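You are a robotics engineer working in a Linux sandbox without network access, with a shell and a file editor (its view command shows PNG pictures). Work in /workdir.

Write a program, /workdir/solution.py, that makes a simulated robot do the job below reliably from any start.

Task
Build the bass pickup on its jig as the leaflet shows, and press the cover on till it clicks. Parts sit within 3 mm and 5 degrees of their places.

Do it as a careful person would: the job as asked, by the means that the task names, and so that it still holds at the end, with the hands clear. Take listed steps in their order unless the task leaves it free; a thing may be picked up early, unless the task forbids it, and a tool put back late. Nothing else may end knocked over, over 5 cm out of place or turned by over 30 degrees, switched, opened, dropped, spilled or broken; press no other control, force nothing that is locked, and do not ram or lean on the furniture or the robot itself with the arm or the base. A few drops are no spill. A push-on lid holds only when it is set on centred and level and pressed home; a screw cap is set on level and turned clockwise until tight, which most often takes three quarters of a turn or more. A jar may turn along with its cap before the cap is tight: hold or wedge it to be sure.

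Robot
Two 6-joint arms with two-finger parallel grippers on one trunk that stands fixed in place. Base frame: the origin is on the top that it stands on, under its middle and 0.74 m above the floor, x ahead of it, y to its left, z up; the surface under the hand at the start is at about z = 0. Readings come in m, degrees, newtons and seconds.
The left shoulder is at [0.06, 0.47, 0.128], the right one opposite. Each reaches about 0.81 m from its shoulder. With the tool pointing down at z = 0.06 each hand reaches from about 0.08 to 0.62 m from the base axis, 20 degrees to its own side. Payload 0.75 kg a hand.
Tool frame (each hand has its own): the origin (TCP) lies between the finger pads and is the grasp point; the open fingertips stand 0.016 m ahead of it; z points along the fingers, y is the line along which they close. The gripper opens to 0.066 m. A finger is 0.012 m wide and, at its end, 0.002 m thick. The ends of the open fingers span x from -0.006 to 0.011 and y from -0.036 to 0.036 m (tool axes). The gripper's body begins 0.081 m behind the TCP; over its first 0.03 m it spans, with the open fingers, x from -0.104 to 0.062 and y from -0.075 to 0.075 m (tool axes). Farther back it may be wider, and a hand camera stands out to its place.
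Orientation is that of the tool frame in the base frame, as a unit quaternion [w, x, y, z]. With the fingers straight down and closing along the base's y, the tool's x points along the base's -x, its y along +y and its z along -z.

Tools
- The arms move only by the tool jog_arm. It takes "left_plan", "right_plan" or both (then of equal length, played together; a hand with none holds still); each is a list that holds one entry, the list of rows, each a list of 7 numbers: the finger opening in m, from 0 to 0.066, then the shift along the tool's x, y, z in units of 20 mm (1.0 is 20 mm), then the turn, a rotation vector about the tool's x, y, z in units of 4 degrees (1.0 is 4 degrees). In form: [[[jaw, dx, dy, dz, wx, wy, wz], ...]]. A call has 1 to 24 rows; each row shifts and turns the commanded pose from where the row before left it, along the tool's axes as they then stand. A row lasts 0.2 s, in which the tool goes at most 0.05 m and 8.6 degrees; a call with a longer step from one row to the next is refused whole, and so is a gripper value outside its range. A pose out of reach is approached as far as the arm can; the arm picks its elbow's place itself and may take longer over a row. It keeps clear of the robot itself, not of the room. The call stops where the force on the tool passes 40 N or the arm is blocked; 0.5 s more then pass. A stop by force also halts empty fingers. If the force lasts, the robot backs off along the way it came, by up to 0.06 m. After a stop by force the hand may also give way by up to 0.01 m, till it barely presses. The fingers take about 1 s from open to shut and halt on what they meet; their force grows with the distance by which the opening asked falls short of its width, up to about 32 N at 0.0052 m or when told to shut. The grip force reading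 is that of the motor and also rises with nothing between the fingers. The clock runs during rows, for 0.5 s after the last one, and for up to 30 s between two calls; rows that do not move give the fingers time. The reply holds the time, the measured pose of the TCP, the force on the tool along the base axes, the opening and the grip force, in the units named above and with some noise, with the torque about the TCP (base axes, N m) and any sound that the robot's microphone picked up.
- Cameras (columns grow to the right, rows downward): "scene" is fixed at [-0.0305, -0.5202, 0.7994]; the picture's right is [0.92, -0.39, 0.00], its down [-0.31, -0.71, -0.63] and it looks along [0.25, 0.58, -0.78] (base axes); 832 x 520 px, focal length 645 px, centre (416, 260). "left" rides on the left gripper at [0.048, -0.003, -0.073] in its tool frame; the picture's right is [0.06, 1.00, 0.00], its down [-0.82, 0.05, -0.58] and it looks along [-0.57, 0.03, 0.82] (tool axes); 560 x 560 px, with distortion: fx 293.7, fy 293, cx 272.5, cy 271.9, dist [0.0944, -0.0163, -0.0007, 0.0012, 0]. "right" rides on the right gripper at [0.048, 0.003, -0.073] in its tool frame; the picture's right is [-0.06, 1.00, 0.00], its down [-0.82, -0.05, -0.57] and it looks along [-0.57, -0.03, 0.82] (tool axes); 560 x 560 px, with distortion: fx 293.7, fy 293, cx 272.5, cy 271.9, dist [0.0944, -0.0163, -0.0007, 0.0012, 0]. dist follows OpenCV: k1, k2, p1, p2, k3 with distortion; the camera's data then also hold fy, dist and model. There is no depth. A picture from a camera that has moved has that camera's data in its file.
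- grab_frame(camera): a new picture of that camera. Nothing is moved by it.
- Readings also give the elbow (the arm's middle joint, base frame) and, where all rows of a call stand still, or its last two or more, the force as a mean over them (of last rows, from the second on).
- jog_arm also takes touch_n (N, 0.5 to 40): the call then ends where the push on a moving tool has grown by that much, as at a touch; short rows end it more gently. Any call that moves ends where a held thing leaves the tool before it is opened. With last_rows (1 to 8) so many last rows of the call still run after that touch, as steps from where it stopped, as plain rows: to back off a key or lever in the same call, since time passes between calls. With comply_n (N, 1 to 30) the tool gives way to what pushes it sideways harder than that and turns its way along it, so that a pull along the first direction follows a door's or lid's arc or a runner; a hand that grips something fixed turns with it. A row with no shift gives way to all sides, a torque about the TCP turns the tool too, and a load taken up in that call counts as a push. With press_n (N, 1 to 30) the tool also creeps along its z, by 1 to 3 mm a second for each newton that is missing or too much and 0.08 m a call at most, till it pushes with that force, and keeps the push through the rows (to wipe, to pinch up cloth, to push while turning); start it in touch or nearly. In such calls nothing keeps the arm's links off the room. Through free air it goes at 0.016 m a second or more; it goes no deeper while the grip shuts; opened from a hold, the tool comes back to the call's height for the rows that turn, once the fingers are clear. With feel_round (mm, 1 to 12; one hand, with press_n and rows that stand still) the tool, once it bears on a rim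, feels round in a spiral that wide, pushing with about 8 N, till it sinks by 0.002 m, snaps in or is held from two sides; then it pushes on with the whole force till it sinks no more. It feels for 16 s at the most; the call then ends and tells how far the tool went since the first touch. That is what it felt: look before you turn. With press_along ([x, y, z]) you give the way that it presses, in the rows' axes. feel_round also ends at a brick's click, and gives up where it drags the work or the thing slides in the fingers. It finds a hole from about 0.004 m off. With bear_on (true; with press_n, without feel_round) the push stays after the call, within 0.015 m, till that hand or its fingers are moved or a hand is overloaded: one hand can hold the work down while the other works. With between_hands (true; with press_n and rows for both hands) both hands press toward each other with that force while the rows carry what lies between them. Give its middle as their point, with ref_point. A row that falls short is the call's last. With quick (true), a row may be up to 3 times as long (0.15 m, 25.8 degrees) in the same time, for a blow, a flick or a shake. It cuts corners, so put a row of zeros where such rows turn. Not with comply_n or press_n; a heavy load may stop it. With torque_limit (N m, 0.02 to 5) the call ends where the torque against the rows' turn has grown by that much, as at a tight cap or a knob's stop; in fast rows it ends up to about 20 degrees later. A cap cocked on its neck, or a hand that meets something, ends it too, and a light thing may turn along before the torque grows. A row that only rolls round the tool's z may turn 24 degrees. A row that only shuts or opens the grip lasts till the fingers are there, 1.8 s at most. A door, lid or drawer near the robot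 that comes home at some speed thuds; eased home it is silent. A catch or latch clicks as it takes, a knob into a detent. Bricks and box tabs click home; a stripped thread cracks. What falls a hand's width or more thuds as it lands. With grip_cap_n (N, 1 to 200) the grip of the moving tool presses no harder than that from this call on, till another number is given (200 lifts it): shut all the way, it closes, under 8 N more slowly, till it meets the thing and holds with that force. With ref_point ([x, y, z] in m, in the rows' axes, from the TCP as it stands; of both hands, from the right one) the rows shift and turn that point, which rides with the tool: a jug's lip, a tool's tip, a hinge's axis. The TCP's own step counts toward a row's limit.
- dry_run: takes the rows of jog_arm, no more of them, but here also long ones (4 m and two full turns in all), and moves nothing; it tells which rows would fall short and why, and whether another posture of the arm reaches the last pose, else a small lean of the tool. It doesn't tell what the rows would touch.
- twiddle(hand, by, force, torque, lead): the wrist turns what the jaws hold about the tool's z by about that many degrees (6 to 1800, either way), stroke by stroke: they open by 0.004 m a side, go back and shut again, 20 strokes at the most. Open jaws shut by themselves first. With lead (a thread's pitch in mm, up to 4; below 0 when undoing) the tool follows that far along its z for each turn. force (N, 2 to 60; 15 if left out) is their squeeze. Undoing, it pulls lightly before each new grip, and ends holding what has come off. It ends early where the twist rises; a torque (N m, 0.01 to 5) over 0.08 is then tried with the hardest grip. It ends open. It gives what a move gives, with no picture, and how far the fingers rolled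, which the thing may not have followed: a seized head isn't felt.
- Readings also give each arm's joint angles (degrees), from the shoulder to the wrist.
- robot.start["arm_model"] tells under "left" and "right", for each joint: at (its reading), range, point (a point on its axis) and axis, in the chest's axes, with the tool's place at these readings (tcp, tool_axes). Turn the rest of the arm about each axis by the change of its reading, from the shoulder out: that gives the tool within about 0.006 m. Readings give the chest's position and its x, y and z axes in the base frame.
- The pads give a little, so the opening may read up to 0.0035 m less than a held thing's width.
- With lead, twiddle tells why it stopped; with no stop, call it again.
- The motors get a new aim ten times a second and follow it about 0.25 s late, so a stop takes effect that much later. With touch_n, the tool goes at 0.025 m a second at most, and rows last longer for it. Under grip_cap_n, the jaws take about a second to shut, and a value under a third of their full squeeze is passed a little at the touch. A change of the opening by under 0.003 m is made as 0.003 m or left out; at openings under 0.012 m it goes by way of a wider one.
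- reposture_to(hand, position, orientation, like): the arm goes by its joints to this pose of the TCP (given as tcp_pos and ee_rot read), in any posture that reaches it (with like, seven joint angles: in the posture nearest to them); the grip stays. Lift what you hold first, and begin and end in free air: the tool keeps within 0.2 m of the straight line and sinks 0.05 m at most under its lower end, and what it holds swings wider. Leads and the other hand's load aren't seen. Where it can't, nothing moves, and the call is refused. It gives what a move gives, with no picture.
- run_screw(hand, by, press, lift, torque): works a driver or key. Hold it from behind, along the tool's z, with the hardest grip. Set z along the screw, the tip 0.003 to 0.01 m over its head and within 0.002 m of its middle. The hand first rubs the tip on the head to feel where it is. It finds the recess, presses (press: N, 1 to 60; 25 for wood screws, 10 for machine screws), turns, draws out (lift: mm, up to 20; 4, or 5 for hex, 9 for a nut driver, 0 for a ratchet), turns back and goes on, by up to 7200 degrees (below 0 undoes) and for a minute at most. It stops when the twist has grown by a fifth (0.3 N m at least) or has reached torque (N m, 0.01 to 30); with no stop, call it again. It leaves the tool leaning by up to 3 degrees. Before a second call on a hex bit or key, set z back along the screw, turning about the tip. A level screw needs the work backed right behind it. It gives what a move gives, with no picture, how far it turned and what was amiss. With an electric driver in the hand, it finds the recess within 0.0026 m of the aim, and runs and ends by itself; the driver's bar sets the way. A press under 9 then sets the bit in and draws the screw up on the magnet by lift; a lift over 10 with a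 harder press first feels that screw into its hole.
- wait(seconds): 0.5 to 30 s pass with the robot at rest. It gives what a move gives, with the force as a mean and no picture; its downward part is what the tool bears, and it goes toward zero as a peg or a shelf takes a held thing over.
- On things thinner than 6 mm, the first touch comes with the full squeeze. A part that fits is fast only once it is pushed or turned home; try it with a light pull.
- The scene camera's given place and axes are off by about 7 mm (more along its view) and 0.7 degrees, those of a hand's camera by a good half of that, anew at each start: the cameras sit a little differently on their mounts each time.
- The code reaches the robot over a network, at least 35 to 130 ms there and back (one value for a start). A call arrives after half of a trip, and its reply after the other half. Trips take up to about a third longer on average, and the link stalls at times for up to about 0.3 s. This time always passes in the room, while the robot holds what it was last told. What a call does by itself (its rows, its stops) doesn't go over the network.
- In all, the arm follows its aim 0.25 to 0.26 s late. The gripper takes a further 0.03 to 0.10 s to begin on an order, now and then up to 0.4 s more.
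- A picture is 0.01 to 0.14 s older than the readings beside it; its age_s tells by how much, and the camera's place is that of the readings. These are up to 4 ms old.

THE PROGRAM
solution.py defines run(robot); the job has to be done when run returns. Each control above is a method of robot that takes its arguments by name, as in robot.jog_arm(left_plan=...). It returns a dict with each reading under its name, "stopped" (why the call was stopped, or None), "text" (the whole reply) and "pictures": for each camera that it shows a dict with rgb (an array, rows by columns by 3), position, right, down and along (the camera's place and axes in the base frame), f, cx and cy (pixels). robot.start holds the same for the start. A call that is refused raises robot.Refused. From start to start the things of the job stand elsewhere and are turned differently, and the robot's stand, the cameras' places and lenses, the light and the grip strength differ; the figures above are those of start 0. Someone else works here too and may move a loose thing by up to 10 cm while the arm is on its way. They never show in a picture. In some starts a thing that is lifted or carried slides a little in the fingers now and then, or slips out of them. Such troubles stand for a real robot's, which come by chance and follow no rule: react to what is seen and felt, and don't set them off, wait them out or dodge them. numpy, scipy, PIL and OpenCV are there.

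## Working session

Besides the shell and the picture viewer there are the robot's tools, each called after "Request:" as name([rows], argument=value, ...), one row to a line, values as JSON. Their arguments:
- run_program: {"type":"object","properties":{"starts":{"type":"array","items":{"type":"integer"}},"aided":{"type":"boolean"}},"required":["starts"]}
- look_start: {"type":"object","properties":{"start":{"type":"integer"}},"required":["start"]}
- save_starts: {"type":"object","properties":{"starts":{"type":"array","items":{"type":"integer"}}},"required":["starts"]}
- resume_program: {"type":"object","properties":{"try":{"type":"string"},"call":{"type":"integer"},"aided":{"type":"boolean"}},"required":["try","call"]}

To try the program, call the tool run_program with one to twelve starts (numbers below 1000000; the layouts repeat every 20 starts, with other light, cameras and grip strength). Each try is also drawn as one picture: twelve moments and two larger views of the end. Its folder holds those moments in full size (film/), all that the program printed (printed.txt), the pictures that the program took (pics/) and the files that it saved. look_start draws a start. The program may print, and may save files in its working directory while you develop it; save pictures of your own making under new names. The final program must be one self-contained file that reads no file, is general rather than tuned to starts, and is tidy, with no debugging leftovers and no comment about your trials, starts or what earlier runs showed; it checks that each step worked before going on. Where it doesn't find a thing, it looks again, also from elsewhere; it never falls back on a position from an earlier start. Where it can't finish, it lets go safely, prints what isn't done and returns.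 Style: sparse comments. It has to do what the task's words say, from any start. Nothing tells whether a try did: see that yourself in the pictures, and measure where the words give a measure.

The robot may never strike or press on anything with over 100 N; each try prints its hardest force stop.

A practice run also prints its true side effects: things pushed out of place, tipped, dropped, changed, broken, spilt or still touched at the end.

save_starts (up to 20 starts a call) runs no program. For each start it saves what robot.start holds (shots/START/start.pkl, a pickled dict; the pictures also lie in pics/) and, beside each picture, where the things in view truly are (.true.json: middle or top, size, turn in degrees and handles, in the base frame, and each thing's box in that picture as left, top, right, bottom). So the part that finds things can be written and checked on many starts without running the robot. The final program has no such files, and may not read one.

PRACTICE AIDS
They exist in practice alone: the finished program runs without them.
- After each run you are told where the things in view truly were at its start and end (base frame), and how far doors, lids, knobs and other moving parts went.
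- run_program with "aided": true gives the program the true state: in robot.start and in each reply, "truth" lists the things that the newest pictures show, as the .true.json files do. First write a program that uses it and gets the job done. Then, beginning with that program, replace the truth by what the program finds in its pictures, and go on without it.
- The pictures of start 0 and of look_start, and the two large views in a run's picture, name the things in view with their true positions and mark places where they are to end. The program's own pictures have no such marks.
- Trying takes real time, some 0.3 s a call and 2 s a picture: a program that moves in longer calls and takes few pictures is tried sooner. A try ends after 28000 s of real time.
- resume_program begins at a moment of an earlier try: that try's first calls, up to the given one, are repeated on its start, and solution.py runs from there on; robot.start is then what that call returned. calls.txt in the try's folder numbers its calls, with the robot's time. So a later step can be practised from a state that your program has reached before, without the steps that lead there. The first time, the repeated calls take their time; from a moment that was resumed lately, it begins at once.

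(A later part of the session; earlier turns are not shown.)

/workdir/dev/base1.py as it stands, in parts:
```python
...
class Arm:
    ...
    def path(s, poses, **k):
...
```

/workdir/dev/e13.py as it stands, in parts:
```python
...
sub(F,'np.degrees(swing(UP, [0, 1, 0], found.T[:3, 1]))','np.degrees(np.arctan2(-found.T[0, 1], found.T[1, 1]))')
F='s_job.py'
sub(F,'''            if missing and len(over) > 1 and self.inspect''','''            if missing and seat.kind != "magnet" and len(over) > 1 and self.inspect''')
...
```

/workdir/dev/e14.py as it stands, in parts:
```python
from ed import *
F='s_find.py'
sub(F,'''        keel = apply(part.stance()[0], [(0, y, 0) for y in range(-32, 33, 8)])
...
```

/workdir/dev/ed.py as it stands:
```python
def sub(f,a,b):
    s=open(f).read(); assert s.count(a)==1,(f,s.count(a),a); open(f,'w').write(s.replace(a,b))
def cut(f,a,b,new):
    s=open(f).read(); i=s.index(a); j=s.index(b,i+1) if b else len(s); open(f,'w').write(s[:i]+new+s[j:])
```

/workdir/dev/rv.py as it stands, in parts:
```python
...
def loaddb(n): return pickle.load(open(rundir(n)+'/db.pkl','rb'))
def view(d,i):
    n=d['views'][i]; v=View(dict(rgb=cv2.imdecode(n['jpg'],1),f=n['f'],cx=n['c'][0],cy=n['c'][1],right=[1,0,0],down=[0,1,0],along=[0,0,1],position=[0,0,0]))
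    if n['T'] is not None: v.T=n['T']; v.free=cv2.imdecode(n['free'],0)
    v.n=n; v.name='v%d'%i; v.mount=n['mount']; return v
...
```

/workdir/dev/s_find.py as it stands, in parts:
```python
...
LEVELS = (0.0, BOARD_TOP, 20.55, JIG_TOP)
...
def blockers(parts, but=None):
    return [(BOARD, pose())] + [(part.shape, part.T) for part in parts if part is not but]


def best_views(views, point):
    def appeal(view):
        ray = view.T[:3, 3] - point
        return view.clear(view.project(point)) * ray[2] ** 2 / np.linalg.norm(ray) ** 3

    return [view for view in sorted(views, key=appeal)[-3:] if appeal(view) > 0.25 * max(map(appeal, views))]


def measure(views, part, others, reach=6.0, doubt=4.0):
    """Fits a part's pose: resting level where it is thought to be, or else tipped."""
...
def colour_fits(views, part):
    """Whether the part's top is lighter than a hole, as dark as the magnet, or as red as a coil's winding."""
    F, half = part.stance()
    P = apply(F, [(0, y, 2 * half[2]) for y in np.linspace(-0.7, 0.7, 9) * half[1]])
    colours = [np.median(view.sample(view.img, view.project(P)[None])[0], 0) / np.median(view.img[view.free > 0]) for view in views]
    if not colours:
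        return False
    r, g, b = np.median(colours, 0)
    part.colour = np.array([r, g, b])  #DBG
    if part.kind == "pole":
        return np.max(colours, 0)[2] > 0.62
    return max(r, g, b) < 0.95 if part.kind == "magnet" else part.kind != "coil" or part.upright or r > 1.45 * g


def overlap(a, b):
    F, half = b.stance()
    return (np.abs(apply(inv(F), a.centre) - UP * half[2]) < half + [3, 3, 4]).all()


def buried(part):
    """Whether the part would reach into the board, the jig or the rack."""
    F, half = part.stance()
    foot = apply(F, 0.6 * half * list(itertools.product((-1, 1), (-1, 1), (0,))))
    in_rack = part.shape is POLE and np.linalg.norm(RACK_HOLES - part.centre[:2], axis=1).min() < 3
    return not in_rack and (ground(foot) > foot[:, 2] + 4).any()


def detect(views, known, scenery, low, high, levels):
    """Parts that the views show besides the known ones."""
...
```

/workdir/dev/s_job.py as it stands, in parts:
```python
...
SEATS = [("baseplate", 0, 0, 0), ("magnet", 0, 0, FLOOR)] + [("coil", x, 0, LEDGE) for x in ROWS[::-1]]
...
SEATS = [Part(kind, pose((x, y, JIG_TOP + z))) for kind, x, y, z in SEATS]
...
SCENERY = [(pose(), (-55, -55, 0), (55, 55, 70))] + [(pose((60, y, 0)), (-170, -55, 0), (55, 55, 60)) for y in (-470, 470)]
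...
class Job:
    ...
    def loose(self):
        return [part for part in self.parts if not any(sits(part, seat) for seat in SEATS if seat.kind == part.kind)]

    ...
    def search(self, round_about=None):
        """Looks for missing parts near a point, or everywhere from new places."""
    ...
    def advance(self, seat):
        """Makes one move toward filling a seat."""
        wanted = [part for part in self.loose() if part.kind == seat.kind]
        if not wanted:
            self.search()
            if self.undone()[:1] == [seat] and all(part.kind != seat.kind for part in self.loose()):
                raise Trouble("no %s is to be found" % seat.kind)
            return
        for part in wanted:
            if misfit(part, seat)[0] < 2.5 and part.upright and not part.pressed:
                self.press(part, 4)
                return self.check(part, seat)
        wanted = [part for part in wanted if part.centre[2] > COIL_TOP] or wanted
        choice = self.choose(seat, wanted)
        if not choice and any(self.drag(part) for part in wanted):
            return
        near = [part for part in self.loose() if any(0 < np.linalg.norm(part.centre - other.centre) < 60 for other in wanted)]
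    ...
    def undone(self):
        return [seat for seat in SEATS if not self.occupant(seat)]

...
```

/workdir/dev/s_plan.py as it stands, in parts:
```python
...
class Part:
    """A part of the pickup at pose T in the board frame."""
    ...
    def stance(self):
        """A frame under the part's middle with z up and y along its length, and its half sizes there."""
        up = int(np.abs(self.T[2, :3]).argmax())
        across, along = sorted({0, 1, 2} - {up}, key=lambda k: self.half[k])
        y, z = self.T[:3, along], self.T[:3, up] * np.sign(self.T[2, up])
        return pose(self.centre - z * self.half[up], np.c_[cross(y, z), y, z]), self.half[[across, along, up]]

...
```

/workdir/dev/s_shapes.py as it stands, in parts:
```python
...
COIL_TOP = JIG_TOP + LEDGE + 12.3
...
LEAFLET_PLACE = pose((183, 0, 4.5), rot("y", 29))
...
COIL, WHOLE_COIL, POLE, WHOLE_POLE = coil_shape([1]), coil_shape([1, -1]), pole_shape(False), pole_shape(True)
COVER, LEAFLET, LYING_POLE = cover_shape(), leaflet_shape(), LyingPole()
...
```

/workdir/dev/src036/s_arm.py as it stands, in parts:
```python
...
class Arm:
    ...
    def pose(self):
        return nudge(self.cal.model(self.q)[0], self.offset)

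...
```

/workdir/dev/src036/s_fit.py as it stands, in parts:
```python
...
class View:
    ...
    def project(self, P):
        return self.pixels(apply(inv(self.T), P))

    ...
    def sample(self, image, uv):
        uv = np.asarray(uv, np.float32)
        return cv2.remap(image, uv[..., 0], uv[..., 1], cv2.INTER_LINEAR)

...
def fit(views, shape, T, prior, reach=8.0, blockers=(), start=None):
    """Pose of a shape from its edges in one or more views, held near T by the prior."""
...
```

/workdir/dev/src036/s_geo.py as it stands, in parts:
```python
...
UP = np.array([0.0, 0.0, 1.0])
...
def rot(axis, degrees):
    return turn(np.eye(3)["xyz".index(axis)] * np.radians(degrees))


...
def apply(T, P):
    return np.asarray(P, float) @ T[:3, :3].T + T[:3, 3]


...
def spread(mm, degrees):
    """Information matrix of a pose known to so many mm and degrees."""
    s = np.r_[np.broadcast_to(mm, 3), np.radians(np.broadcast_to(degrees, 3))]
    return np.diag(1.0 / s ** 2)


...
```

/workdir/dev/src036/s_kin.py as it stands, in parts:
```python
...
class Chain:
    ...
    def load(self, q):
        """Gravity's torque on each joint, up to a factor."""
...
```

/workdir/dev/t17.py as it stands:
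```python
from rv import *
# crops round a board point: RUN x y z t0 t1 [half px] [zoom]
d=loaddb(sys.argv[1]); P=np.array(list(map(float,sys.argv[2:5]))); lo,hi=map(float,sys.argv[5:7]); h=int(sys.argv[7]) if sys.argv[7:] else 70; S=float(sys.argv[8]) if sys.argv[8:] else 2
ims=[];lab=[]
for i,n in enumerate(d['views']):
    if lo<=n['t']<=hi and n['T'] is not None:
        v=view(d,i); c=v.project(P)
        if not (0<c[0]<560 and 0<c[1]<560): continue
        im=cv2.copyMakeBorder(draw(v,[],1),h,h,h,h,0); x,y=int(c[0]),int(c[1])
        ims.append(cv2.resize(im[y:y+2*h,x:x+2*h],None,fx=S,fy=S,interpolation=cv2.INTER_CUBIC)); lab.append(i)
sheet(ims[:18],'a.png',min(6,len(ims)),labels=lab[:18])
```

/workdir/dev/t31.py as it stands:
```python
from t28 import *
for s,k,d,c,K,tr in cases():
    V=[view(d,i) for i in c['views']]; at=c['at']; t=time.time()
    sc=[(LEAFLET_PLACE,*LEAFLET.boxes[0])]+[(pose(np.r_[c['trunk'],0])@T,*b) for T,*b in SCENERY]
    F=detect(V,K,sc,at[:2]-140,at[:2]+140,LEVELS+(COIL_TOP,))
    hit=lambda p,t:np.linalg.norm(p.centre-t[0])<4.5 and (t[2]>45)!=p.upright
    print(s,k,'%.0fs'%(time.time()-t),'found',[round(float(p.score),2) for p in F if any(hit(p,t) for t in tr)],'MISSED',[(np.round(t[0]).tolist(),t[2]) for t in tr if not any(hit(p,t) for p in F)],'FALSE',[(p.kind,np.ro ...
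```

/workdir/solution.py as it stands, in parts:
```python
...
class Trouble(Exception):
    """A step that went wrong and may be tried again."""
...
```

```bash
cd /workdir/dev && cat > t32.py <<'E'
from rv import *
from s_find import *
import s_find
from s_job import SCENERY, SEATS
d=loaddb('38_142')
ts=np.array([n['t'] for n in d['views']])
def views(a,b): return [view(d,i) for i in np.nonzero((ts>a)&(ts<b))[0] if d['views'][i]['T'] is not None]
for a,b,n in ((777,798,8),(810,814,8),(814,817,8),(817,836,8),(836,899,8),(1624,1634,11),(1634,1698,11),(1700,1777,11)):
    V=views(a,b); K=[Part(s.kind,s.T) for s in SEATS[:n]]
    for p in K: p.score=.9
    p=Part('pole',pose((13.5,-3.5,54.3),rot('z',100)@rot('x',90))@pose(-UP*10))
    best=None
    for yaw in range(0,180,15):
        p.T=pose((13.5,-3.5,54.3),rot('z',yaw)@rot('x',90))@pose(-UP*10)
        f=measure(V,p,blockers(K))
        if best is None or f.score>best.score: best=f
    p.T=best.T
    ok=colour_fits(best_views(V,p.centre),p)
    F,half=p.stance()
    P = apply(F, [(0, y, 2 * half[2]) for y in np.linspace(-0.7, 0.7, 9) * half[1]])
    cols=[(np.round(np.median(v.sample(v.img, v.project(P)[None])[0], 0)), np.median(v.img[v.free>0])) for v in best_views(V,p.centre)]
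    print(a,len(V),round(best.score,2),best.count,np.round(p.centre,1),ok,cols, [overlap(p,k) for k in K if k.kind!='baseplate'].count(True), buried(p))
E
python3 t32.py
```

```text
777 5 0.66 132 [15.3 -1.3 54. ] True [(array([213., 209., 207.], dtype=float32), np.float32(138.68347)), (array([181., 176., 174.], dtype=float32), np.float32(114.83449)), (array([208., 205., 203.], dtype=float32), np.float32(145.98341))] 0 False
810 1 0.68 44 [13.7 -3.8 54.2] False [(array([100.,  93.,  89.], dtype=float32), np.float32(151.56317))] 1 False
814 1 0.65 44 [13.4 -3.9 54.3] False [(array([90., 83., 76.], dtype=float32), np.float32(157.10593))] 1 False
817 5 0.66 132 [13.8 -4.  54.8] True [(array([246., 243., 243.], dtype=float32), np.float32(126.35866)), (array([148., 144., 141.], dtype=float32), np.float32(130.95627)), (array([129., 121., 115.], dtype=float32), np.float32(140.4979))] 1 False
836 20 0.61 132 [13.7 -4.1 54.6] True [(array([249., 248., 248.], dtype=float32), np.float32(141.09314)), (array([131., 119., 109.], dtype=float32), np.float32(144.49442)), (array([115., 109., 107.], dtype=float32), np.float32(132.44))] 1 False
1624 5 0.65 132 [13.2 -3.2 54.4] True [(array([236., 236., 236.], dtype=float32), np.float32(108.139694)), (array([141., 135., 130.], dtype=float32), np.float32(130.59232)), (array([183., 181., 177.], dtype=float32), np.float32(124.01686))] 1 False
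1634 20 0.59 132 [12.9 -3.2 54.6] True [(array([245., 243., 242.], dtype=float32), np.float32(150.15791)), (array([107.,  96.,  86.], dtype=float32), np.float32(142.21713)), (array([124., 118., 116.], dtype=float32), np.float32(137.03934))] 1 False
1700 20 0.58 132 [13.  -3.3 54.6] True [(array([245., 244., 244.], dtype=float32), np.float32(155.39688)), (array([113., 101.,  89.], dtype=float32), np.float32(146.57318)), (array([104., 100.,  97.], dtype=float32), np.float32(116.20871))] 1 False
```

```bash
cd /workdir/dev && python3 t17.py 38_142 88 401 20 1850 1976 60 2; ./lg 38_142 1938 1964 | cut -c1-180 | grep -v inspect | head
```

```text
1938.7   see cover 0.88 724 [ 0.17  0.45  0.15  0.2  -0.14  0.07]
1938.7 STOCK [('cover', [103, -201, 23], '', 0.88), ('pole', [88, 401, 10], '', 0.56)]
1938.7 PLAN 11 pole [ 88.16 401.39   9.99] left 0.55 to [-11.53  28.5   32.9 ] hold [ -0.   0. -30.]
1963.4   see pole 0.29 44 [-1.23  2.71  0.01 -0.01 -0.    0.01]
1963.4 TROUBLE the pole is not where it should be
```

View /workdir/dev/a.png

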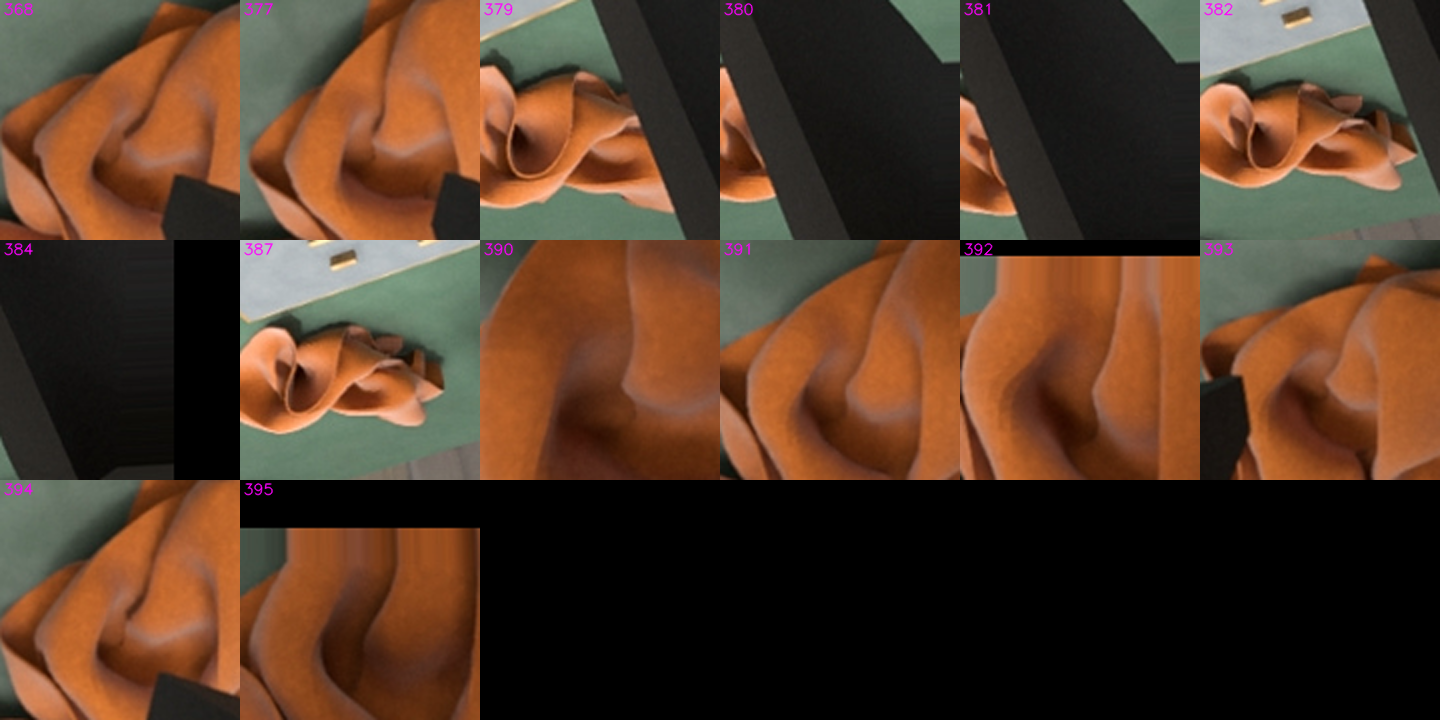

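```bash
cd /workdir/dev && cat > t33.py <<'E'
from rv import *
from s_find import *
import os
rows=[]
for r in sorted(glob.glob('/workdir/runs/03[068]_start*')+glob.glob('/workdir/runs/029_start*')):
    if not os.path.exists(r+'/db.pkl'): continue
    d=pickle.load(open(r+'/db.pkl','rb')); out=[]
    for i,n in enumerate(d['views']):
        its=[(k,T) for k,T in n['items'] if k in('POLE','LYING_POLE')]
        if not its or n['T'] is None or len(its)>3: continue
        v=view(d,i); med=np.median(v.img[v.free>0])
        for k,T in its:
            p=Part('pole',T)
            f=fit([v],p.shape,T,spread(0.3,0.3),3,[])
            if f.score<0.62: continue
            F,half=p.stance()
            cs=[]
            for x in (0,-.6,.6):
                P = apply(F, [(x*half[0], y, 2 * half[2]) for y in np.linspace(-0.7, 0.7, 9) * half[1]])
                cs.append(np.median(v.sample(v.img, v.project(P)[None])[0], 0))
            out.append((p.upright,cs[0].min()/cs[0].max(),cs[0][2]/med,max(c[2] for c in cs)/med,max(c.min()/c.max() for c in cs)))
    o=np.array(out,float)
    up=o[o[:,0]>0]; ly=o[o[:,0]==0]
    print(r[-12:],len(up),'sat',np.round(np.percentile(up[:,1],(0,5,50)),2),'br',np.round(np.percentile(up[:,2],(0,5,50)),2),'| lying',len(ly),*( [np.round(np.percentile(ly[:,k],(0,50)),2) for k in (1,4,2,3)] if len(ly) else []))
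E
time python3 t33.py
```

```text
029_start100 30 sat [0.84 0.85 0.96] br [0.84 0.87 1.46] | lying 0
029_start101 35 sat [0.55 0.69 0.91] br [0.44 0.7  1.49] | lying 0
029_start102 26 sat [0.54 0.61 0.88] br [0.41 0.48 1.34] | lying 3 [0.77 0.79] [0.77 0.79] [1.4  1.44] [1.4  1.44]
029_start103 30 sat [0.48 0.78 0.92] br [0.24 0.67 1.53] | lying 4 [0.78 0.86] [0.78 0.9 ] [0.79 1.29] [0.96 1.31]
029_start106 73 sat [0.08 0.1  0.25] br [0.03 0.03 0.1 ] | lying 4 [0.77 0.95] [0.86 0.97] [0.95 1.67] [1.1  1.67]
029_start107 20 sat [0.89 0.89 1.  ] br [0.98 1.12 1.48] | lying 2 [0.83 0.91] [0.84 0.91] [1.17 1.36] [1.17 1.36]
029_start108 28 sat [0.9  0.92 0.98] br [0.52 0.72 1.51] | lying 0
029_start110 28 sat [0.81 0.86 0.99] br [0.44 0.66 1.64] | lying 2 [0.91 0.93] [0.91 0.93] [1.25 1.32] [1.25 1.32]
030_start111 28 sat [0.65 0.68 0.98] br [0.22 0.37 1.42] | lying 0
030_start112 25 sat [0.62 0.87 1.  ] br [0.43 0.73 1.49] | lying 0
030_start114 28 sat [0.69 0.73 0.97] br [0.35 0.51 1.48] | lying 0
030_start115 30 sat [0.65 0.89 0.99] br [0.46 0.78 1.52] | lying 4 [0.99 0.99] [0.99 0.99] [1.27 1.62] [1.27 1.62]
030_start116 30 sat [0.84 0.85 0.94] br [0.81 0.97 1.5 ] | lying 4 [0.89 0.91] [0.89 0.91] [0.89 1.53] [1.03 1.53]
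030_start117 24 sat [0.86 0.88 0.98] br [0.74 0.97 1.48] | lying 0
030_start118 26 sat [0.65 0.88 0.94] br [0.37 0.48 1.5 ] | lying 6 [0.94 0.97] [0.96 0.98] [0.99 1.43] [0.99 1.43]
030_start119 34 sat [0.81 0.94 0.98] br [0.69 1.04 1.43] | lying 0
030_start126 24 sat [0.78 0.82 0.97] br [0.53 0.7  1.52] | lying 4 [0.84 0.91] [0.84 0.93] [1.23 1.51] [1.23 1.51]
030_start127 24 sat [0.73 0.77 0.95] br [0.84 0.95 1.82] | lying 1 [0.94 0.94] [0.94 0.94] [1.79 1.79] [1.79 1.79]
036_start144 36 sat [0.12 0.6  0.95] br [0.04 0.25 1.54] | lying 0
036_start145 36 sat [0.65 0.73 0.92] br [0.31 0.41 1.38] | lying 0
036_start146 25 sat [0.88 0.95 0.97] br [1.05 1.14 1.68] | lying 3 [0.91 0.96] [0.93 0.96] [1.27 1.49] [1.27 1.49]
036_start147 25 sat [0.8  0.8  0.93] br [0.87 1.03 1.66] | lying 3 [0.74 0.94] [0.79 0.94] [0.85 1.33] [1.   1.33]
036_start148 28 sat [0.79 0.8  0.93] br [0.92 0.95 1.49] | lying 0
036_start149 31 sat [0.2  0.31 0.97] br [0.07 0.14 1.38] | lying 3 [1. 1.] [1. 1.] [1.31 1.34] [1.31 1.34]
036_start150 28 sat [0.85 0.89 0.96] br [0.52 0.64 1.58] | lying 2 [0.94 0.96] [0.97 0.98] [1.16 1.34] [1.25 1.39]
036_start151 26 sat [0.56 0.62 0.94] br [0.31 0.35 1.47] | lying 0
036_start152 27 sat [0.54 0.75 0.92] br [0.36 0.62 1.58] | lying 0
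036_start153 39 sat [0.06 0.16 0.89] br [0.02 0.06 1.2 ] | lying 0
036_start155 35 sat [0.11 0.16 0.91] br [0.04 0.07 1.28] | lying 6 [0.83 0.96] [0.89 0.96] [1.04 1.6 ] [1.04 1.6 ]
036_start156 33 sat [0.86 0.89 0.96] br [0.45 0.83 1.53] | lying 6 [0.84 0.93] [0.88 0.93] [0.94 1.33] [1.1  1.41]
038_start140 71 sat [0.06 0.1  0.92] br [0.02 0.04 1.11] | lying 9 [0.92 0.96] [0.93 0.96] [0.75 1.31] [0.96 1.57]
038_start141 45 sat [0.19 0.32 0.93] br [0.07 0.15 1.24] | lying 6 [0.89 0.93] [0.93 0.94] [0.93 1.1 ] [1.05 1.31]
038_start142 83 sat [0.04 0.1  0.86] br [0.01 0.04 0.54] | lying 26 [0.83 0.96] [0.93 0.98] [0.49 1.27] [0.97 1.5 ]
038_start143 59 sat [0.1  0.16 0.9 ] br [0.04 0.06 1.1 ] | lying 29 [0.71 0.93] [0.85 0.94] [0.5  1.31] [0.69 1.41]
038_start157 45 sat [0.09 0.1  0.83] br [0.04 0.04 1.4 ] | lying 11 [0.71 0.83] [0.72 0.87] [0.53 1.1 ] [1.14 1.35]
038_start158 42 sat [0.09 0.13 0.97] br [0.03 0.06 1.34] | lying 11 [0.84 0.94] [0.91 0.97] [0.49 1.22] [0.8  1.24]
real	0m44.015s
user	0m43.122s
sys	0m0.724s
```

```bash
cd /workdir/dev && (time python3 t31.py) > t31_before.txt 2>&1; cat > e.py <<'E'
from ed import *
sub('s_find.py','''    """Whether the part's top is lighter than a hole, as dark as the magnet, or as red as a coil's winding."""
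    F, half = part.stance()
    P = apply(F, [(0, y, 2 * half[2]) for y in np.linspace(-0.7, 0.7, 9) * half[1]])
    colours = [np.median(view.sample(view.img, view.project(P)[None])[0], 0) / np.median(view.img[view.free > 0]) for view in views]
    if not colours:
        return False
    r, g, b = np.median(colours, 0)
    part.colour = np.array([r, g, b])  #DBG
    if part.kind == "pole":
        return np.max(colours, 0)[2] > 0.62
''','''    """Whether the part's top is as light and grey as steel, as dark as the magnet, or as red as a coil's winding."""
    F, half = part.stance()
    lines = [apply(F, half * [(x, y, 2) for y in np.linspace(-0.7, 0.7, 9)]) for x in ((0, -0.6, 0.6) if part.shape is LYING_POLE else (0,))]
    colours = [np.median(view.sample(view.img, view.project(P)[None])[0], 0) / np.median(view.img[view.free > 0]) for view in views for P in lines]
    if part.kind == "pole" or not colours:
        return any(colour[2] > 0.62 and colour.min() > 0.58 * colour.max() for colour in colours)
    r, g, b = np.median(colours, 0)
''')
sub('s_find.py','''< half + [3, 3, 4]).all()''','''< half + [3, 3, 4 if a.upright or b.shape is not POLE else 1]).all()''')
E
python3 e.py && (time python3 t31.py) > t31_after.txt 2>&1; diff <(sed 's/ [0-9]*s / /' t31_before.txt) <(sed 's/ [0-9]*s / /' t31_after.txt) | cut -c1-260; echo; cut -c1-200 t31_after.txt
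```

```text
29,31c29,31
< real	0m50.177s
< user	0m50.677s
< sys	0m0.447s
---
> real	0m59.371s
> user	0m59.884s
> sys	0m0.455s

140 0 2s found [0.7] MISSED [] FALSE []
140 1 2s found [0.7, 0.65] MISSED [] FALSE []
140 2 2s found [0.66, 0.65] MISSED [([-20.0, -14.0, 54.0], 90)] FALSE []
140 3 2s found [0.62, 0.69, 0.82] MISSED [([-20.0, -14.0, 54.0], 90)] FALSE []
141 0 2s found [0.63] MISSED [] FALSE []
141 1 2s found [0.71, 0.62] MISSED [] FALSE []
141 2 2s found [0.68, 0.68, 0.64] MISSED [] FALSE []
141 3 2s found [0.68, 0.69, 0.68, 0.67] MISSED [] FALSE []
142 0 2s found [0.68] MISSED [] FALSE []
142 1 2s found [0.65, 0.64] MISSED [] FALSE []
142 2 2s found [0.64, 0.62] MISSED [([-12.0, -55.0, 36.0], 90)] FALSE [('pole', [-49.0, -135.0, 31.0], True, 0.64, 0.84)]
142 3 2s found [0.71, 0.67, 0.67, 0.64] MISSED [] FALSE []
142 4 2s found [0.67, 0.71, 0.69, 0.66, 0.74] MISSED [] FALSE []
143 0 2s found [0.7] MISSED [] FALSE []
143 1 2s found [0.65, 0.61] MISSED [] FALSE []
143 2 2s found [0.66, 0.64, 0.65] MISSED [] FALSE []
143 3 2s found [0.59, 0.58, 0.65, 0.62] MISSED [] FALSE []
143 4 3s found [0.68, 0.66, 0.59, 0.62, 0.6] MISSED [] FALSE []
157 0 2s found [] MISSED [] FALSE [('pole', [8.0, -128.0, 25.0], False, 0.53, 0.57)]
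157 1 2s found [0.75] MISSED [] FALSE []
157 2 2s found [0.69, 0.69] MISSED [] FALSE []
157 3 2s found [0.64, 0.73, 0.6] MISSED [] FALSE []
157 4 2s found [0.7, 0.7, 0.63, 0.64] MISSED [] FALSE []
158 0 2s found [0.67] MISSED [] FALSE []
158 1 2s found [0.7, 0.62] MISSED [] FALSE []
158 2 3s found [0.68, 0.59, 0.58] MISSED [] FALSE []
155 0 4s found [0.68] MISSED [] FALSE []

real	0m59.371s
user	0m59.884s
sys	0m0.455s
```

```bash
cd /workdir/dev && cat > t34.py <<'E'
from rv import *
from s_find import *
from s_job import SCENERY, SEATS
d=loaddb('38_142')
ts=np.array([n['t'] for n in d['views']])
def views(a,b): return [view(d,i) for i in np.nonzero((ts>a)&(ts<b))[0] if d['views'][i]['T'] is not None]
sc=[(LEAFLET_PLACE,*LEAFLET.boxes[0])]+[(pose(np.r_[-251,-5,0])@T,*b) for T,*b in SCENERY]
for a,b,n in ((817,836,8),(836,899,8),(1624,1634,11),(1634,1698,11),(1700,1777,11),(1857,1939,11),(1976,2041,11),(2406,2483,11),(2506,2519,11)):
    V=views(a,b); K=[Part(s.kind,s.T) for s in SEATS[:n]]
    for p in K: p.score=.9
    F=detect(V,K,sc,(-280,-480),(340,450),LEVELS+(COIL_TOP,))
    print(a,len(V),[(p.kind,np.round(p.centre).tolist(),bool(p.upright),round(float(p.score),2),round(p.match,2)) for p in F])
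E
python3 t34.py
```

```text
817 5 [('pole', [-110.0, -3.0, 5.0], False, 0.68, 0.84), ('pole', [14.0, -4.0, 55.0], False, 0.66, 0.77)]
836 20 [('cover', [103.0, -202.0, 23.0], True, 0.88, 0.79), ('pole', [95.0, -291.0, 5.0], False, 0.72, 0.96), ('pole', [-109.0, -4.0, 5.0], False, 0.59, 0.76), ('pole', [14.0, -4.0, 55.0], False, 0.62, 0.7)]
1624 5 [('pole', [13.0, -3.0, 55.0], False, 0.66, 0.71)]
1634 20 [('cover', [103.0, -201.0, 23.0], True, 0.89, 0.77)]
1700 20 [('cover', [103.0, -201.0, 23.0], True, 0.88, 0.77)]
1857 20 [('cover', [104.0, -201.0, 23.0], True, 0.89, 0.76)]
1976 20 [('cover', [103.0, -201.0, 23.0], True, 0.89, 0.77), ('pole', [13.0, -3.0, 55.0], False, 0.57, 0.62)]
2406 20 [('cover', [104.0, -201.0, 23.0], True, 0.9, 0.79), ('pole', [-12.0, -211.0, 30.0], True, 0.52, 0.47), ('pole', [-12.0, -135.0, 31.0], True, 0.53, 0.43)]
2506 5 [('cover', [104.0, -201.0, 23.0], True, 0.91, 0.8), ('pole', [-50.0, -208.0, 31.0], True, 0.69, 0.86), ('pole', [-50.0, -242.0, 31.0], True, 0.62, 0.83), ('pole', [3.0, -20.0, 60.0], True, 0.57, 0.4), ('pole', [13.0, -3.0, 55.0], False, 0.83, 0.68)]
```

```bash
cd /workdir/dev && cat > e.py <<'E'
from ed import *
sub('s_job.py','''            self.search()
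            if self.undone()[:1] == [seat] and all(part.kind != seat.kind for part in self.loose()):
                raise Trouble("no %s is to be found" % seat.kind)
            return
''','''            for round_about in (None, seat.centre):
                self.search(round_about)
                if self.undone()[:1] != [seat] or any(part.kind == seat.kind for part in self.loose()):
                    return
            raise Trouble("no %s is to be found" % seat.kind)
''')
E
python3 e.py && ./mk --final && wc ../solution.py && sed -n 1,330p ../solution.py
```

```text
1969 ../solution.py
 1969 13080 96794 ../solution.py
import copy
import itertools

import cv2
import numpy as np
from scipy.spatial.transform import Rotation

UP = np.array([0.0, 0.0, 1.0])


def cross(a, b):
    a, b = np.asarray(a).T, np.asarray(b).T
    return np.array([a[1] * b[2] - a[2] * b[1], a[2] * b[0] - a[0] * b[2], a[0] * b[1] - a[1] * b[0]]).T


def turn(vec):
    return cv2.Rodrigues(np.asarray(vec, float))[0]


def rot(axis, degrees):
    return turn(np.eye(3)["xyz".index(axis)] * np.radians(degrees))


def rotvec(R):
    return Rotation.from_matrix(R).as_rotvec()


def pose(p=(0, 0, 0), R=None):
    T = np.eye(4)
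    T[:3, 3] = p
    if R is not None:
        T[:3, :3] = R
    return T


def inv(T):
    return pose(-T[:3, :3].T @ T[:3, 3], T[:3, :3].T)


def apply(T, P):
    return np.asarray(P, float) @ T[:3, :3].T + T[:3, 3]


def nudge(T, d):
    """Shifts a pose and turns it about its own origin, along the outer axes."""
    return pose(T[:3, 3] + d[:3], turn(d[3:]) @ T[:3, :3])


def raised(T, height):
    return pose(T[:3, 3] + UP * height, T[:3, :3])


def gap(A, B):
    """The nudge that takes pose B to pose A."""
    return np.r_[A[:3, 3] - B[:3, 3], rotvec(A[:3, :3] @ B[:3, :3].T)]


def unit(v):
    v = np.asarray(v, float)
    return v / np.maximum(np.linalg.norm(v, axis=-1, keepdims=True), 1e-12)


def spread(mm, degrees):
    """Information matrix of a pose known to so many mm and degrees."""
    s = np.r_[np.broadcast_to(mm, 3), np.radians(np.broadcast_to(degrees, 3))]
    return np.diag(1.0 / s ** 2)


def turned(info, R):
    """An information matrix given along the axes R, along the outer ones."""
    B = np.kron(np.eye(2), R)
    return B @ info @ B.T


def angle(a, b):
    return np.degrees(np.arccos(np.clip(np.dot(a, b), -1, 1)))


# ---- shapes

ANY, LIGHT, DARK = (0, 0, 0), (0.58, 0.58, 0.58), (-0.58, -0.58, -0.58)
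RED, WARM, COOL = (0.6, -0.9, -0.5), (1.0, 0.0, -1.0), (-1.0, 0.0, 1.0)


class Shape:
    """Edge samples of a thing: point, inward normal of its outline, the two faces, inner colour."""

    def __init__(self, step=2.0, convex=False):
        self.step, self.convex, self.rows, self.boxes, self.rods = step, convex, [], [], []

    def add(self, P, T, A, B, tint, weight=1.0):
        n = len(P)
        cols = [np.broadcast_to(np.asarray(v, float), (n, 3)) for v in (P, T, A, B, tint)]
        self.rows.append(np.hstack(cols + [np.full((n, 1), weight)]))
        self.data = np.vstack(self.rows)

    def line(self, a, b, A, B, tint=ANY, weight=1.0, count=None):
        a, b = np.array(a, float), np.array(b, float)
        n = count or max(1, round(np.linalg.norm(b - a) / self.step))
        self.add(a + np.outer((np.arange(n) + 0.5) / n, b - a), unit(b - a), A, B, tint, weight)

    def arc(self, c, r, start, sweep, cap, side, tint, weight=1.0, count=None):
        n = count or max(2, round(r * np.radians(abs(sweep)) / self.step))
        a = np.radians(start + sweep * (np.arange(n) + 0.5) / n)
        out = np.c_[np.cos(a), np.sin(a), 0 * a]
        self.add(np.array(c) + r * out, cross(UP, out), cap * UP, side * out, tint, weight)

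    def rect(self, c, hx, hy, r=0.0, cap=1, side=1, tint=ANY, weight=1.0):
        c = np.array(c, float)
        for k in range(4):
            R = rot("z", 90 * k)
            u, v = (hx, hy) if k % 2 == 0 else (hy, hx)
            self.line(c + R @ [u, r - v, 0], c + R @ [u, v - r, 0], cap * UP, side * R[:, 0], tint, weight)
            if r:
                self.arc(c + R @ [u - r, v - r, 0], r, 90 * k, 90, cap, side, tint, weight)

    def ring(self, c, r, count, cap=1, side=0, tint=ANY, weight=1.0):
        self.arc(c, r, 0, 360, cap, side, tint, weight, count)

    def solid(self, low, high):
        self.boxes.append((np.array(low, float), np.array(high, float)))

    def seen_from(self, eye):
        """Samples that face the eye, given in the thing's own frame."""
        rows = [self.data]
        for c, r, height, count in self.rods:
            flat = (eye - c) * [1, 1, 0]
            far = np.linalg.norm(flat)
            if far > 1.5 * r:
                for sign in (-1, 1):
                    n = turn(UP * sign * np.arccos(r / far)) @ unit(flat)
                    P = c + r * n + np.outer((np.arange(count) + 0.5) / count, UP * height)
                    rows.append(np.c_[P, np.tile(np.r_[UP, unit(flat), unit(flat), ANY, 1.0], (count, 1))])
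        D = np.vstack(rows)
        ray = unit(eye - D[:, :3])
        facing = np.maximum((ray * D[:, 6:9]).sum(1), (ray * D[:, 9:12]).sum(1)) > 0.08
        return D[facing if self.convex else facing & ~self.hides(D[:, :3], eye)]

    def hides(self, P, eye, margin=-0.3):
        hidden = np.zeros(len(P), bool)
        d = eye - P
        d = np.where(np.abs(d) < 1e-9, 1e-9, d)
        for low, high in self.boxes:
            a, b = (low - margin - P) / d, (high + margin - P) / d
            hidden |= np.maximum(np.minimum(a, b).max(1), 0) < np.minimum(np.maximum(a, b).min(1), 1)
        return hidden


# ---- pictures

class View:
    """A picture with its distortion taken out. T is the camera's pose in the board frame."""

    def __init__(self, pic):
        rgb = np.asarray(pic["rgb"], np.uint8)
        self.f, self.c = float(pic["f"]), np.array([pic["cx"], pic["cy"]], float)
        self.free = np.full(rgb.shape[:2], 255, np.uint8)
        if pic.get("dist") is not None:
            K = np.array([[self.f, 0, self.c[0]], [0, pic.get("fy", self.f), self.c[1]], [0, 0, 1]])
            flat = np.array([[self.f, 0, self.c[0]], [0, self.f, self.c[1]], [0, 0, 1]])
            maps = cv2.initUndistortRectifyMap(K, np.array(pic["dist"], float), None, flat, rgb.shape[1::-1], cv2.CV_32FC1)
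            rgb = cv2.remap(rgb, *maps, cv2.INTER_CUBIC, borderMode=cv2.BORDER_REPLICATE)
            self.free = cv2.remap(self.free, *maps, cv2.INTER_NEAREST)
        self.free = cv2.erode(self.free, np.ones((5, 5), np.uint8), borderValue=0)
        self.rgb = rgb
        self.img = cv2.GaussianBlur(rgb.astype(np.float32), (0, 0), 0.6)
        u, _, v = np.linalg.svd(np.array([pic["right"], pic["down"], pic["along"]], float).T)
        self.read = pose(np.array(pic["position"]) * 1000.0, u @ v)
        self.T = self.read.copy()

    def pixels(self, C):
        return C[..., :2] / np.maximum(C[..., 2:], 1e-3) * self.f + self.c

    def project(self, P):
        return self.pixels(apply(inv(self.T), P))

    def rays(self, uv):
        uv = np.asarray(uv, float)
        return np.concatenate([(uv - self.c) / self.f, np.ones(uv.shape[:-1] + (1,))], -1) @ self.T[:3, :3].T

    def on_plane(self, uv, z):
        d = self.rays(uv)
        return self.T[:3, 3] + d * ((z - self.T[2, 3]) / np.minimum(d[..., 2:], -1e-3))

    def sample(self, image, uv):
        uv = np.asarray(uv, np.float32)
        return cv2.remap(image, uv[..., 0], uv[..., 1], cv2.INTER_LINEAR)

    def clear(self, uv):
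        u, v = np.moveaxis(np.clip(np.nan_to_num(uv) + 0.5, 0, np.array(self.free.shape[::-1]) - 1).astype(int), -1, 0)
        return self.free[v, u] > 0


class Edges:
    """The picture's edges found across the outline of a shape at pose T."""

    def __init__(self, view, shape, T, reach, blockers=()):
        eye = view.T[:3, 3]
        D = shape.seen_from(apply(inv(T), eye))
        P = apply(T, D[:, :3])
        keep = apply(inv(view.T), P)[:, 2] > 15
        for other, at in blockers:
            keep &= ~other.hides(apply(inv(at), P), apply(inv(at), eye), 0.7)
        uv = view.project(P)
        keep &= view.clear(uv)
        D, P, uv = D[keep], P[keep], uv[keep]
        self.count, self.local, self.uv = len(D), D[:, :3], uv
        if not self.count:
            return
        along = unit(view.project(P + 0.1 * D[:, 3:6] @ T[:3, :3].T) - uv)
        self.n = n = np.c_[along[:, 1], -along[:, 0]]
        C = apply(inv(view.T), P)
        g = view.f / C[:, 2:] * np.c_[n, -(n * C[:, :2]).sum(1) / C[:, 2]] @ view.T[:3, :3].T
        self.J = np.c_[g, cross(P - T[:3, 3], g)]
        stride = max(1.0, reach / 16)
        s = np.arange(-np.ceil(reach / stride) - 2, np.ceil(reach / stride) + 2.1) * stride
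        grid = uv[:, None] + s[None, :, None] * n[:, None]
        img = view.img if stride < 1.5 else cv2.GaussianBlur(view.img, (0, 0), stride / 2)
        colour = sum(view.sample(img, grid + k * along[:, None]) for k in (-1.5, 0, 1.5)) / 3
        step = (colour[:, 2:] - colour[:, :-2]) / 2
        tint = D[:, 12:15]
        power = np.where(tint.any(1)[:, None], (step * tint[:, None]).sum(2), np.linalg.norm(step, axis=2))
        a, b, c = power[:, :-2], power[:, 1:-1], power[:, 2:]
        peak = (b > a) & (b >= c) & view.clear(grid[:, 2:-2])
        level = 2.0 + 0.02 * colour[:, 2:-2].mean(2)
        strength = np.where(peak, np.maximum(b, 0) ** 2 / (b ** 2 + level ** 2), 0)
        strength *= np.clip(b / np.maximum(power.max(1, keepdims=True), 1e-3) * 2.0, 0.3, 1)
        where = s[2:-2] + stride * 0.5 * (a - c) / np.minimum(a - 2 * b + c, -1e-6)
        best = np.argsort(-strength, 1)[:, :4]
        self.strength = np.take_along_axis(strength, best, 1)
        self.offset = np.clip(np.take_along_axis(where, best, 1), -99, 99)
        self.weight = D[:, 15]

    def match(self, d, sigma):
        """Weight and mean offset of the edges that agree with the nudge d."""
        r = self.offset - (self.J @ d)[:, None]
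        w = self.strength * np.exp(-0.5 * (r / sigma) ** 2)
        total = w.sum(1)
        return total / (total + 0.15) * self.weight, (w * self.offset).sum(1) / (total + 1e-12)

    def agreement(self, sigma=1.0):
        return (self.strength * np.exp(-0.5 * (self.offset / sigma) ** 2)).max(1)


class Fit:
    def __init__(self, T, info, score, count):
        self.T, self.info, self.score, self.count = T, info, score, count


def fit(views, shape, T, prior, reach=8.0, blockers=(), start=None):
    """Pose of a shape from its edges in one or more views, held near T by the prior."""
    views = views if isinstance(views, list) else [views]
    now = T if start is None else start
    while True:
        found = [e for e in (Edges(v, shape, now, reach, blockers) for v in views) if e.count]
        if not found:
            return Fit(T, np.zeros((6, 6)), 0.0, 0)
        d, pull = np.zeros(6), gap(T, now)
        for sigma in np.geomspace(max(reach * 0.6, 1.0), max(reach * 0.22, 0.6), 7):
            info, b = np.zeros((6, 6)), np.zeros(6)
            for e in found:
                w, offset = e.match(d, sigma)
                Jw = e.J * (w / (2.0 * sigma ** 2))[:, None]
                info += Jw.T @ e.J
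                b += Jw.T @ offset
            d = np.linalg.solve(info + prior, b + prior @ pull)
        now = nudge(now, d)
        if reach <= 2.5:
            break
        reach = max(reach * 0.55, 2.5)
    found = [e for e in (Edges(v, shape, now, 3.0, blockers) for v in views) if e.count]
    weight = sum(e.weight.sum() for e in found)
    score = sum(e.agreement() @ e.weight for e in found) / max(weight, 1e-6)
    return Fit(now, info, score, sum(e.count for e in found))


# ---- the things of the job, in mm: each has its length along y and its foot at z = 0

BOARD_TOP, JIG_TOP, REST_TOP = 13.0, 31.0, 21.0
FLOOR, LEDGE, PIN_TOP = 1.9, 6.65, 12.9
COIL_TOP = JIG_TOP + LEDGE + 12.3
ROWS, HOLES = (11.53, -11.53), (-28.5, -9.5, 9.5, 28.5)
RACK_HOLES = np.array([(x, -189.25 + 36.03 * k) for x in (-46.86, -2.74) for k in (-1.5, -0.5, 0.5, 1.5)])
LEAFLET_PLACE = pose((183, 0, 4.5), rot("y", 29))
RESTS = {"baseplate": (-44.9, 205.4, REST_TOP), "magnet": (30.6, 205.4, REST_TOP)}


def stripe_shape():
    s = Shape(3.0)
    s.rect((-37.4, 0, 31.75), 4.58, 70.25, side=0, tint=RED)
    return s


def board_shape():
    s = stripe_shape()
    s.rect((0, 0, JIG_TOP - 0.25), 44.48, 74.58)
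    s.solid((-44.5, -74.5, BOARD_TOP), (44.5, 74.5, JIG_TOP - 0.25))
    s.step = 5.0
    s.rect((25.35, 0, BOARD_TOP - 0.4), 115, 280, tint=WARM)
    s.rect((25.35, 0, BOARD_TOP), 110.35, 275.5, side=0, tint=COOL)
    s.solid((-89.6, -280, 0), (140.3, 280, BOARD_TOP - 0.4))
    s.step = 4.0
    s.rect((-24.8, -189.25, 20.55), 38.12, 71.3, 5.5)
    s.solid((-62, -259, BOARD_TOP), (12, -120, 20.55))
    for x, y in RACK_HOLES:
        s.ring((x, y, 20.55), 5.12, 10, tint=DARK)
    return s


def plate_shape():
    s = Shape(1.5)
    s.solid((-22.5, -43.3, 0), (22.5, 43.3, FLOOR))
    s.solid((-6, -55, 0), (6, 55, FLOOR))
    for i in (-1, 1):
        s.rect((0, i * 39.35, LEDGE), 22.48, 4.0)
        s.solid((-22.5, i * 39.35 - 4, 0), (22.5, i * 39.35 + 4, LEDGE))
        s.solid((i * 21.55 - 0.9, -36, 0), (i * 21.55 + 0.9, 36, LEDGE))
        for x, z, face in ((22.48, 6.9, UP), (20.6, 6.9, UP), (22.48, 0, (i, 0, 0))):
            s.line((i * x, -35.3, z), (i * x, 35.3, z), face, face, count=24)
        s.ring((0, i * 51.15, FLOOR), 2.28, 12)
        s.line((-1.6, i * 56.1, FLOOR), (1.6, i * 56.1, FLOOR), UP, UP, count=4)
        for j in (-1, 1):
            s.line((j * 6, i * 43.4, FLOOR), (j * 6, i * 51.7, FLOOR), UP, UP, count=6)
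            s.arc((j * 1.6, i * 51.7, FLOOR), 4.4, np.degrees(np.arctan2(i, j)) - 45, 90, 1, 0, ANY, count=4)
            s.rods.append((np.array([j * ROWS[0], i * 38.07, LEDGE + 0.5]), 1.2, 4.8, 4))
            s.ring((j * ROWS[0], i * 38.07, PIN_TOP - 0.6), 1.2, 8)
    return s


def magnet_shape():
```

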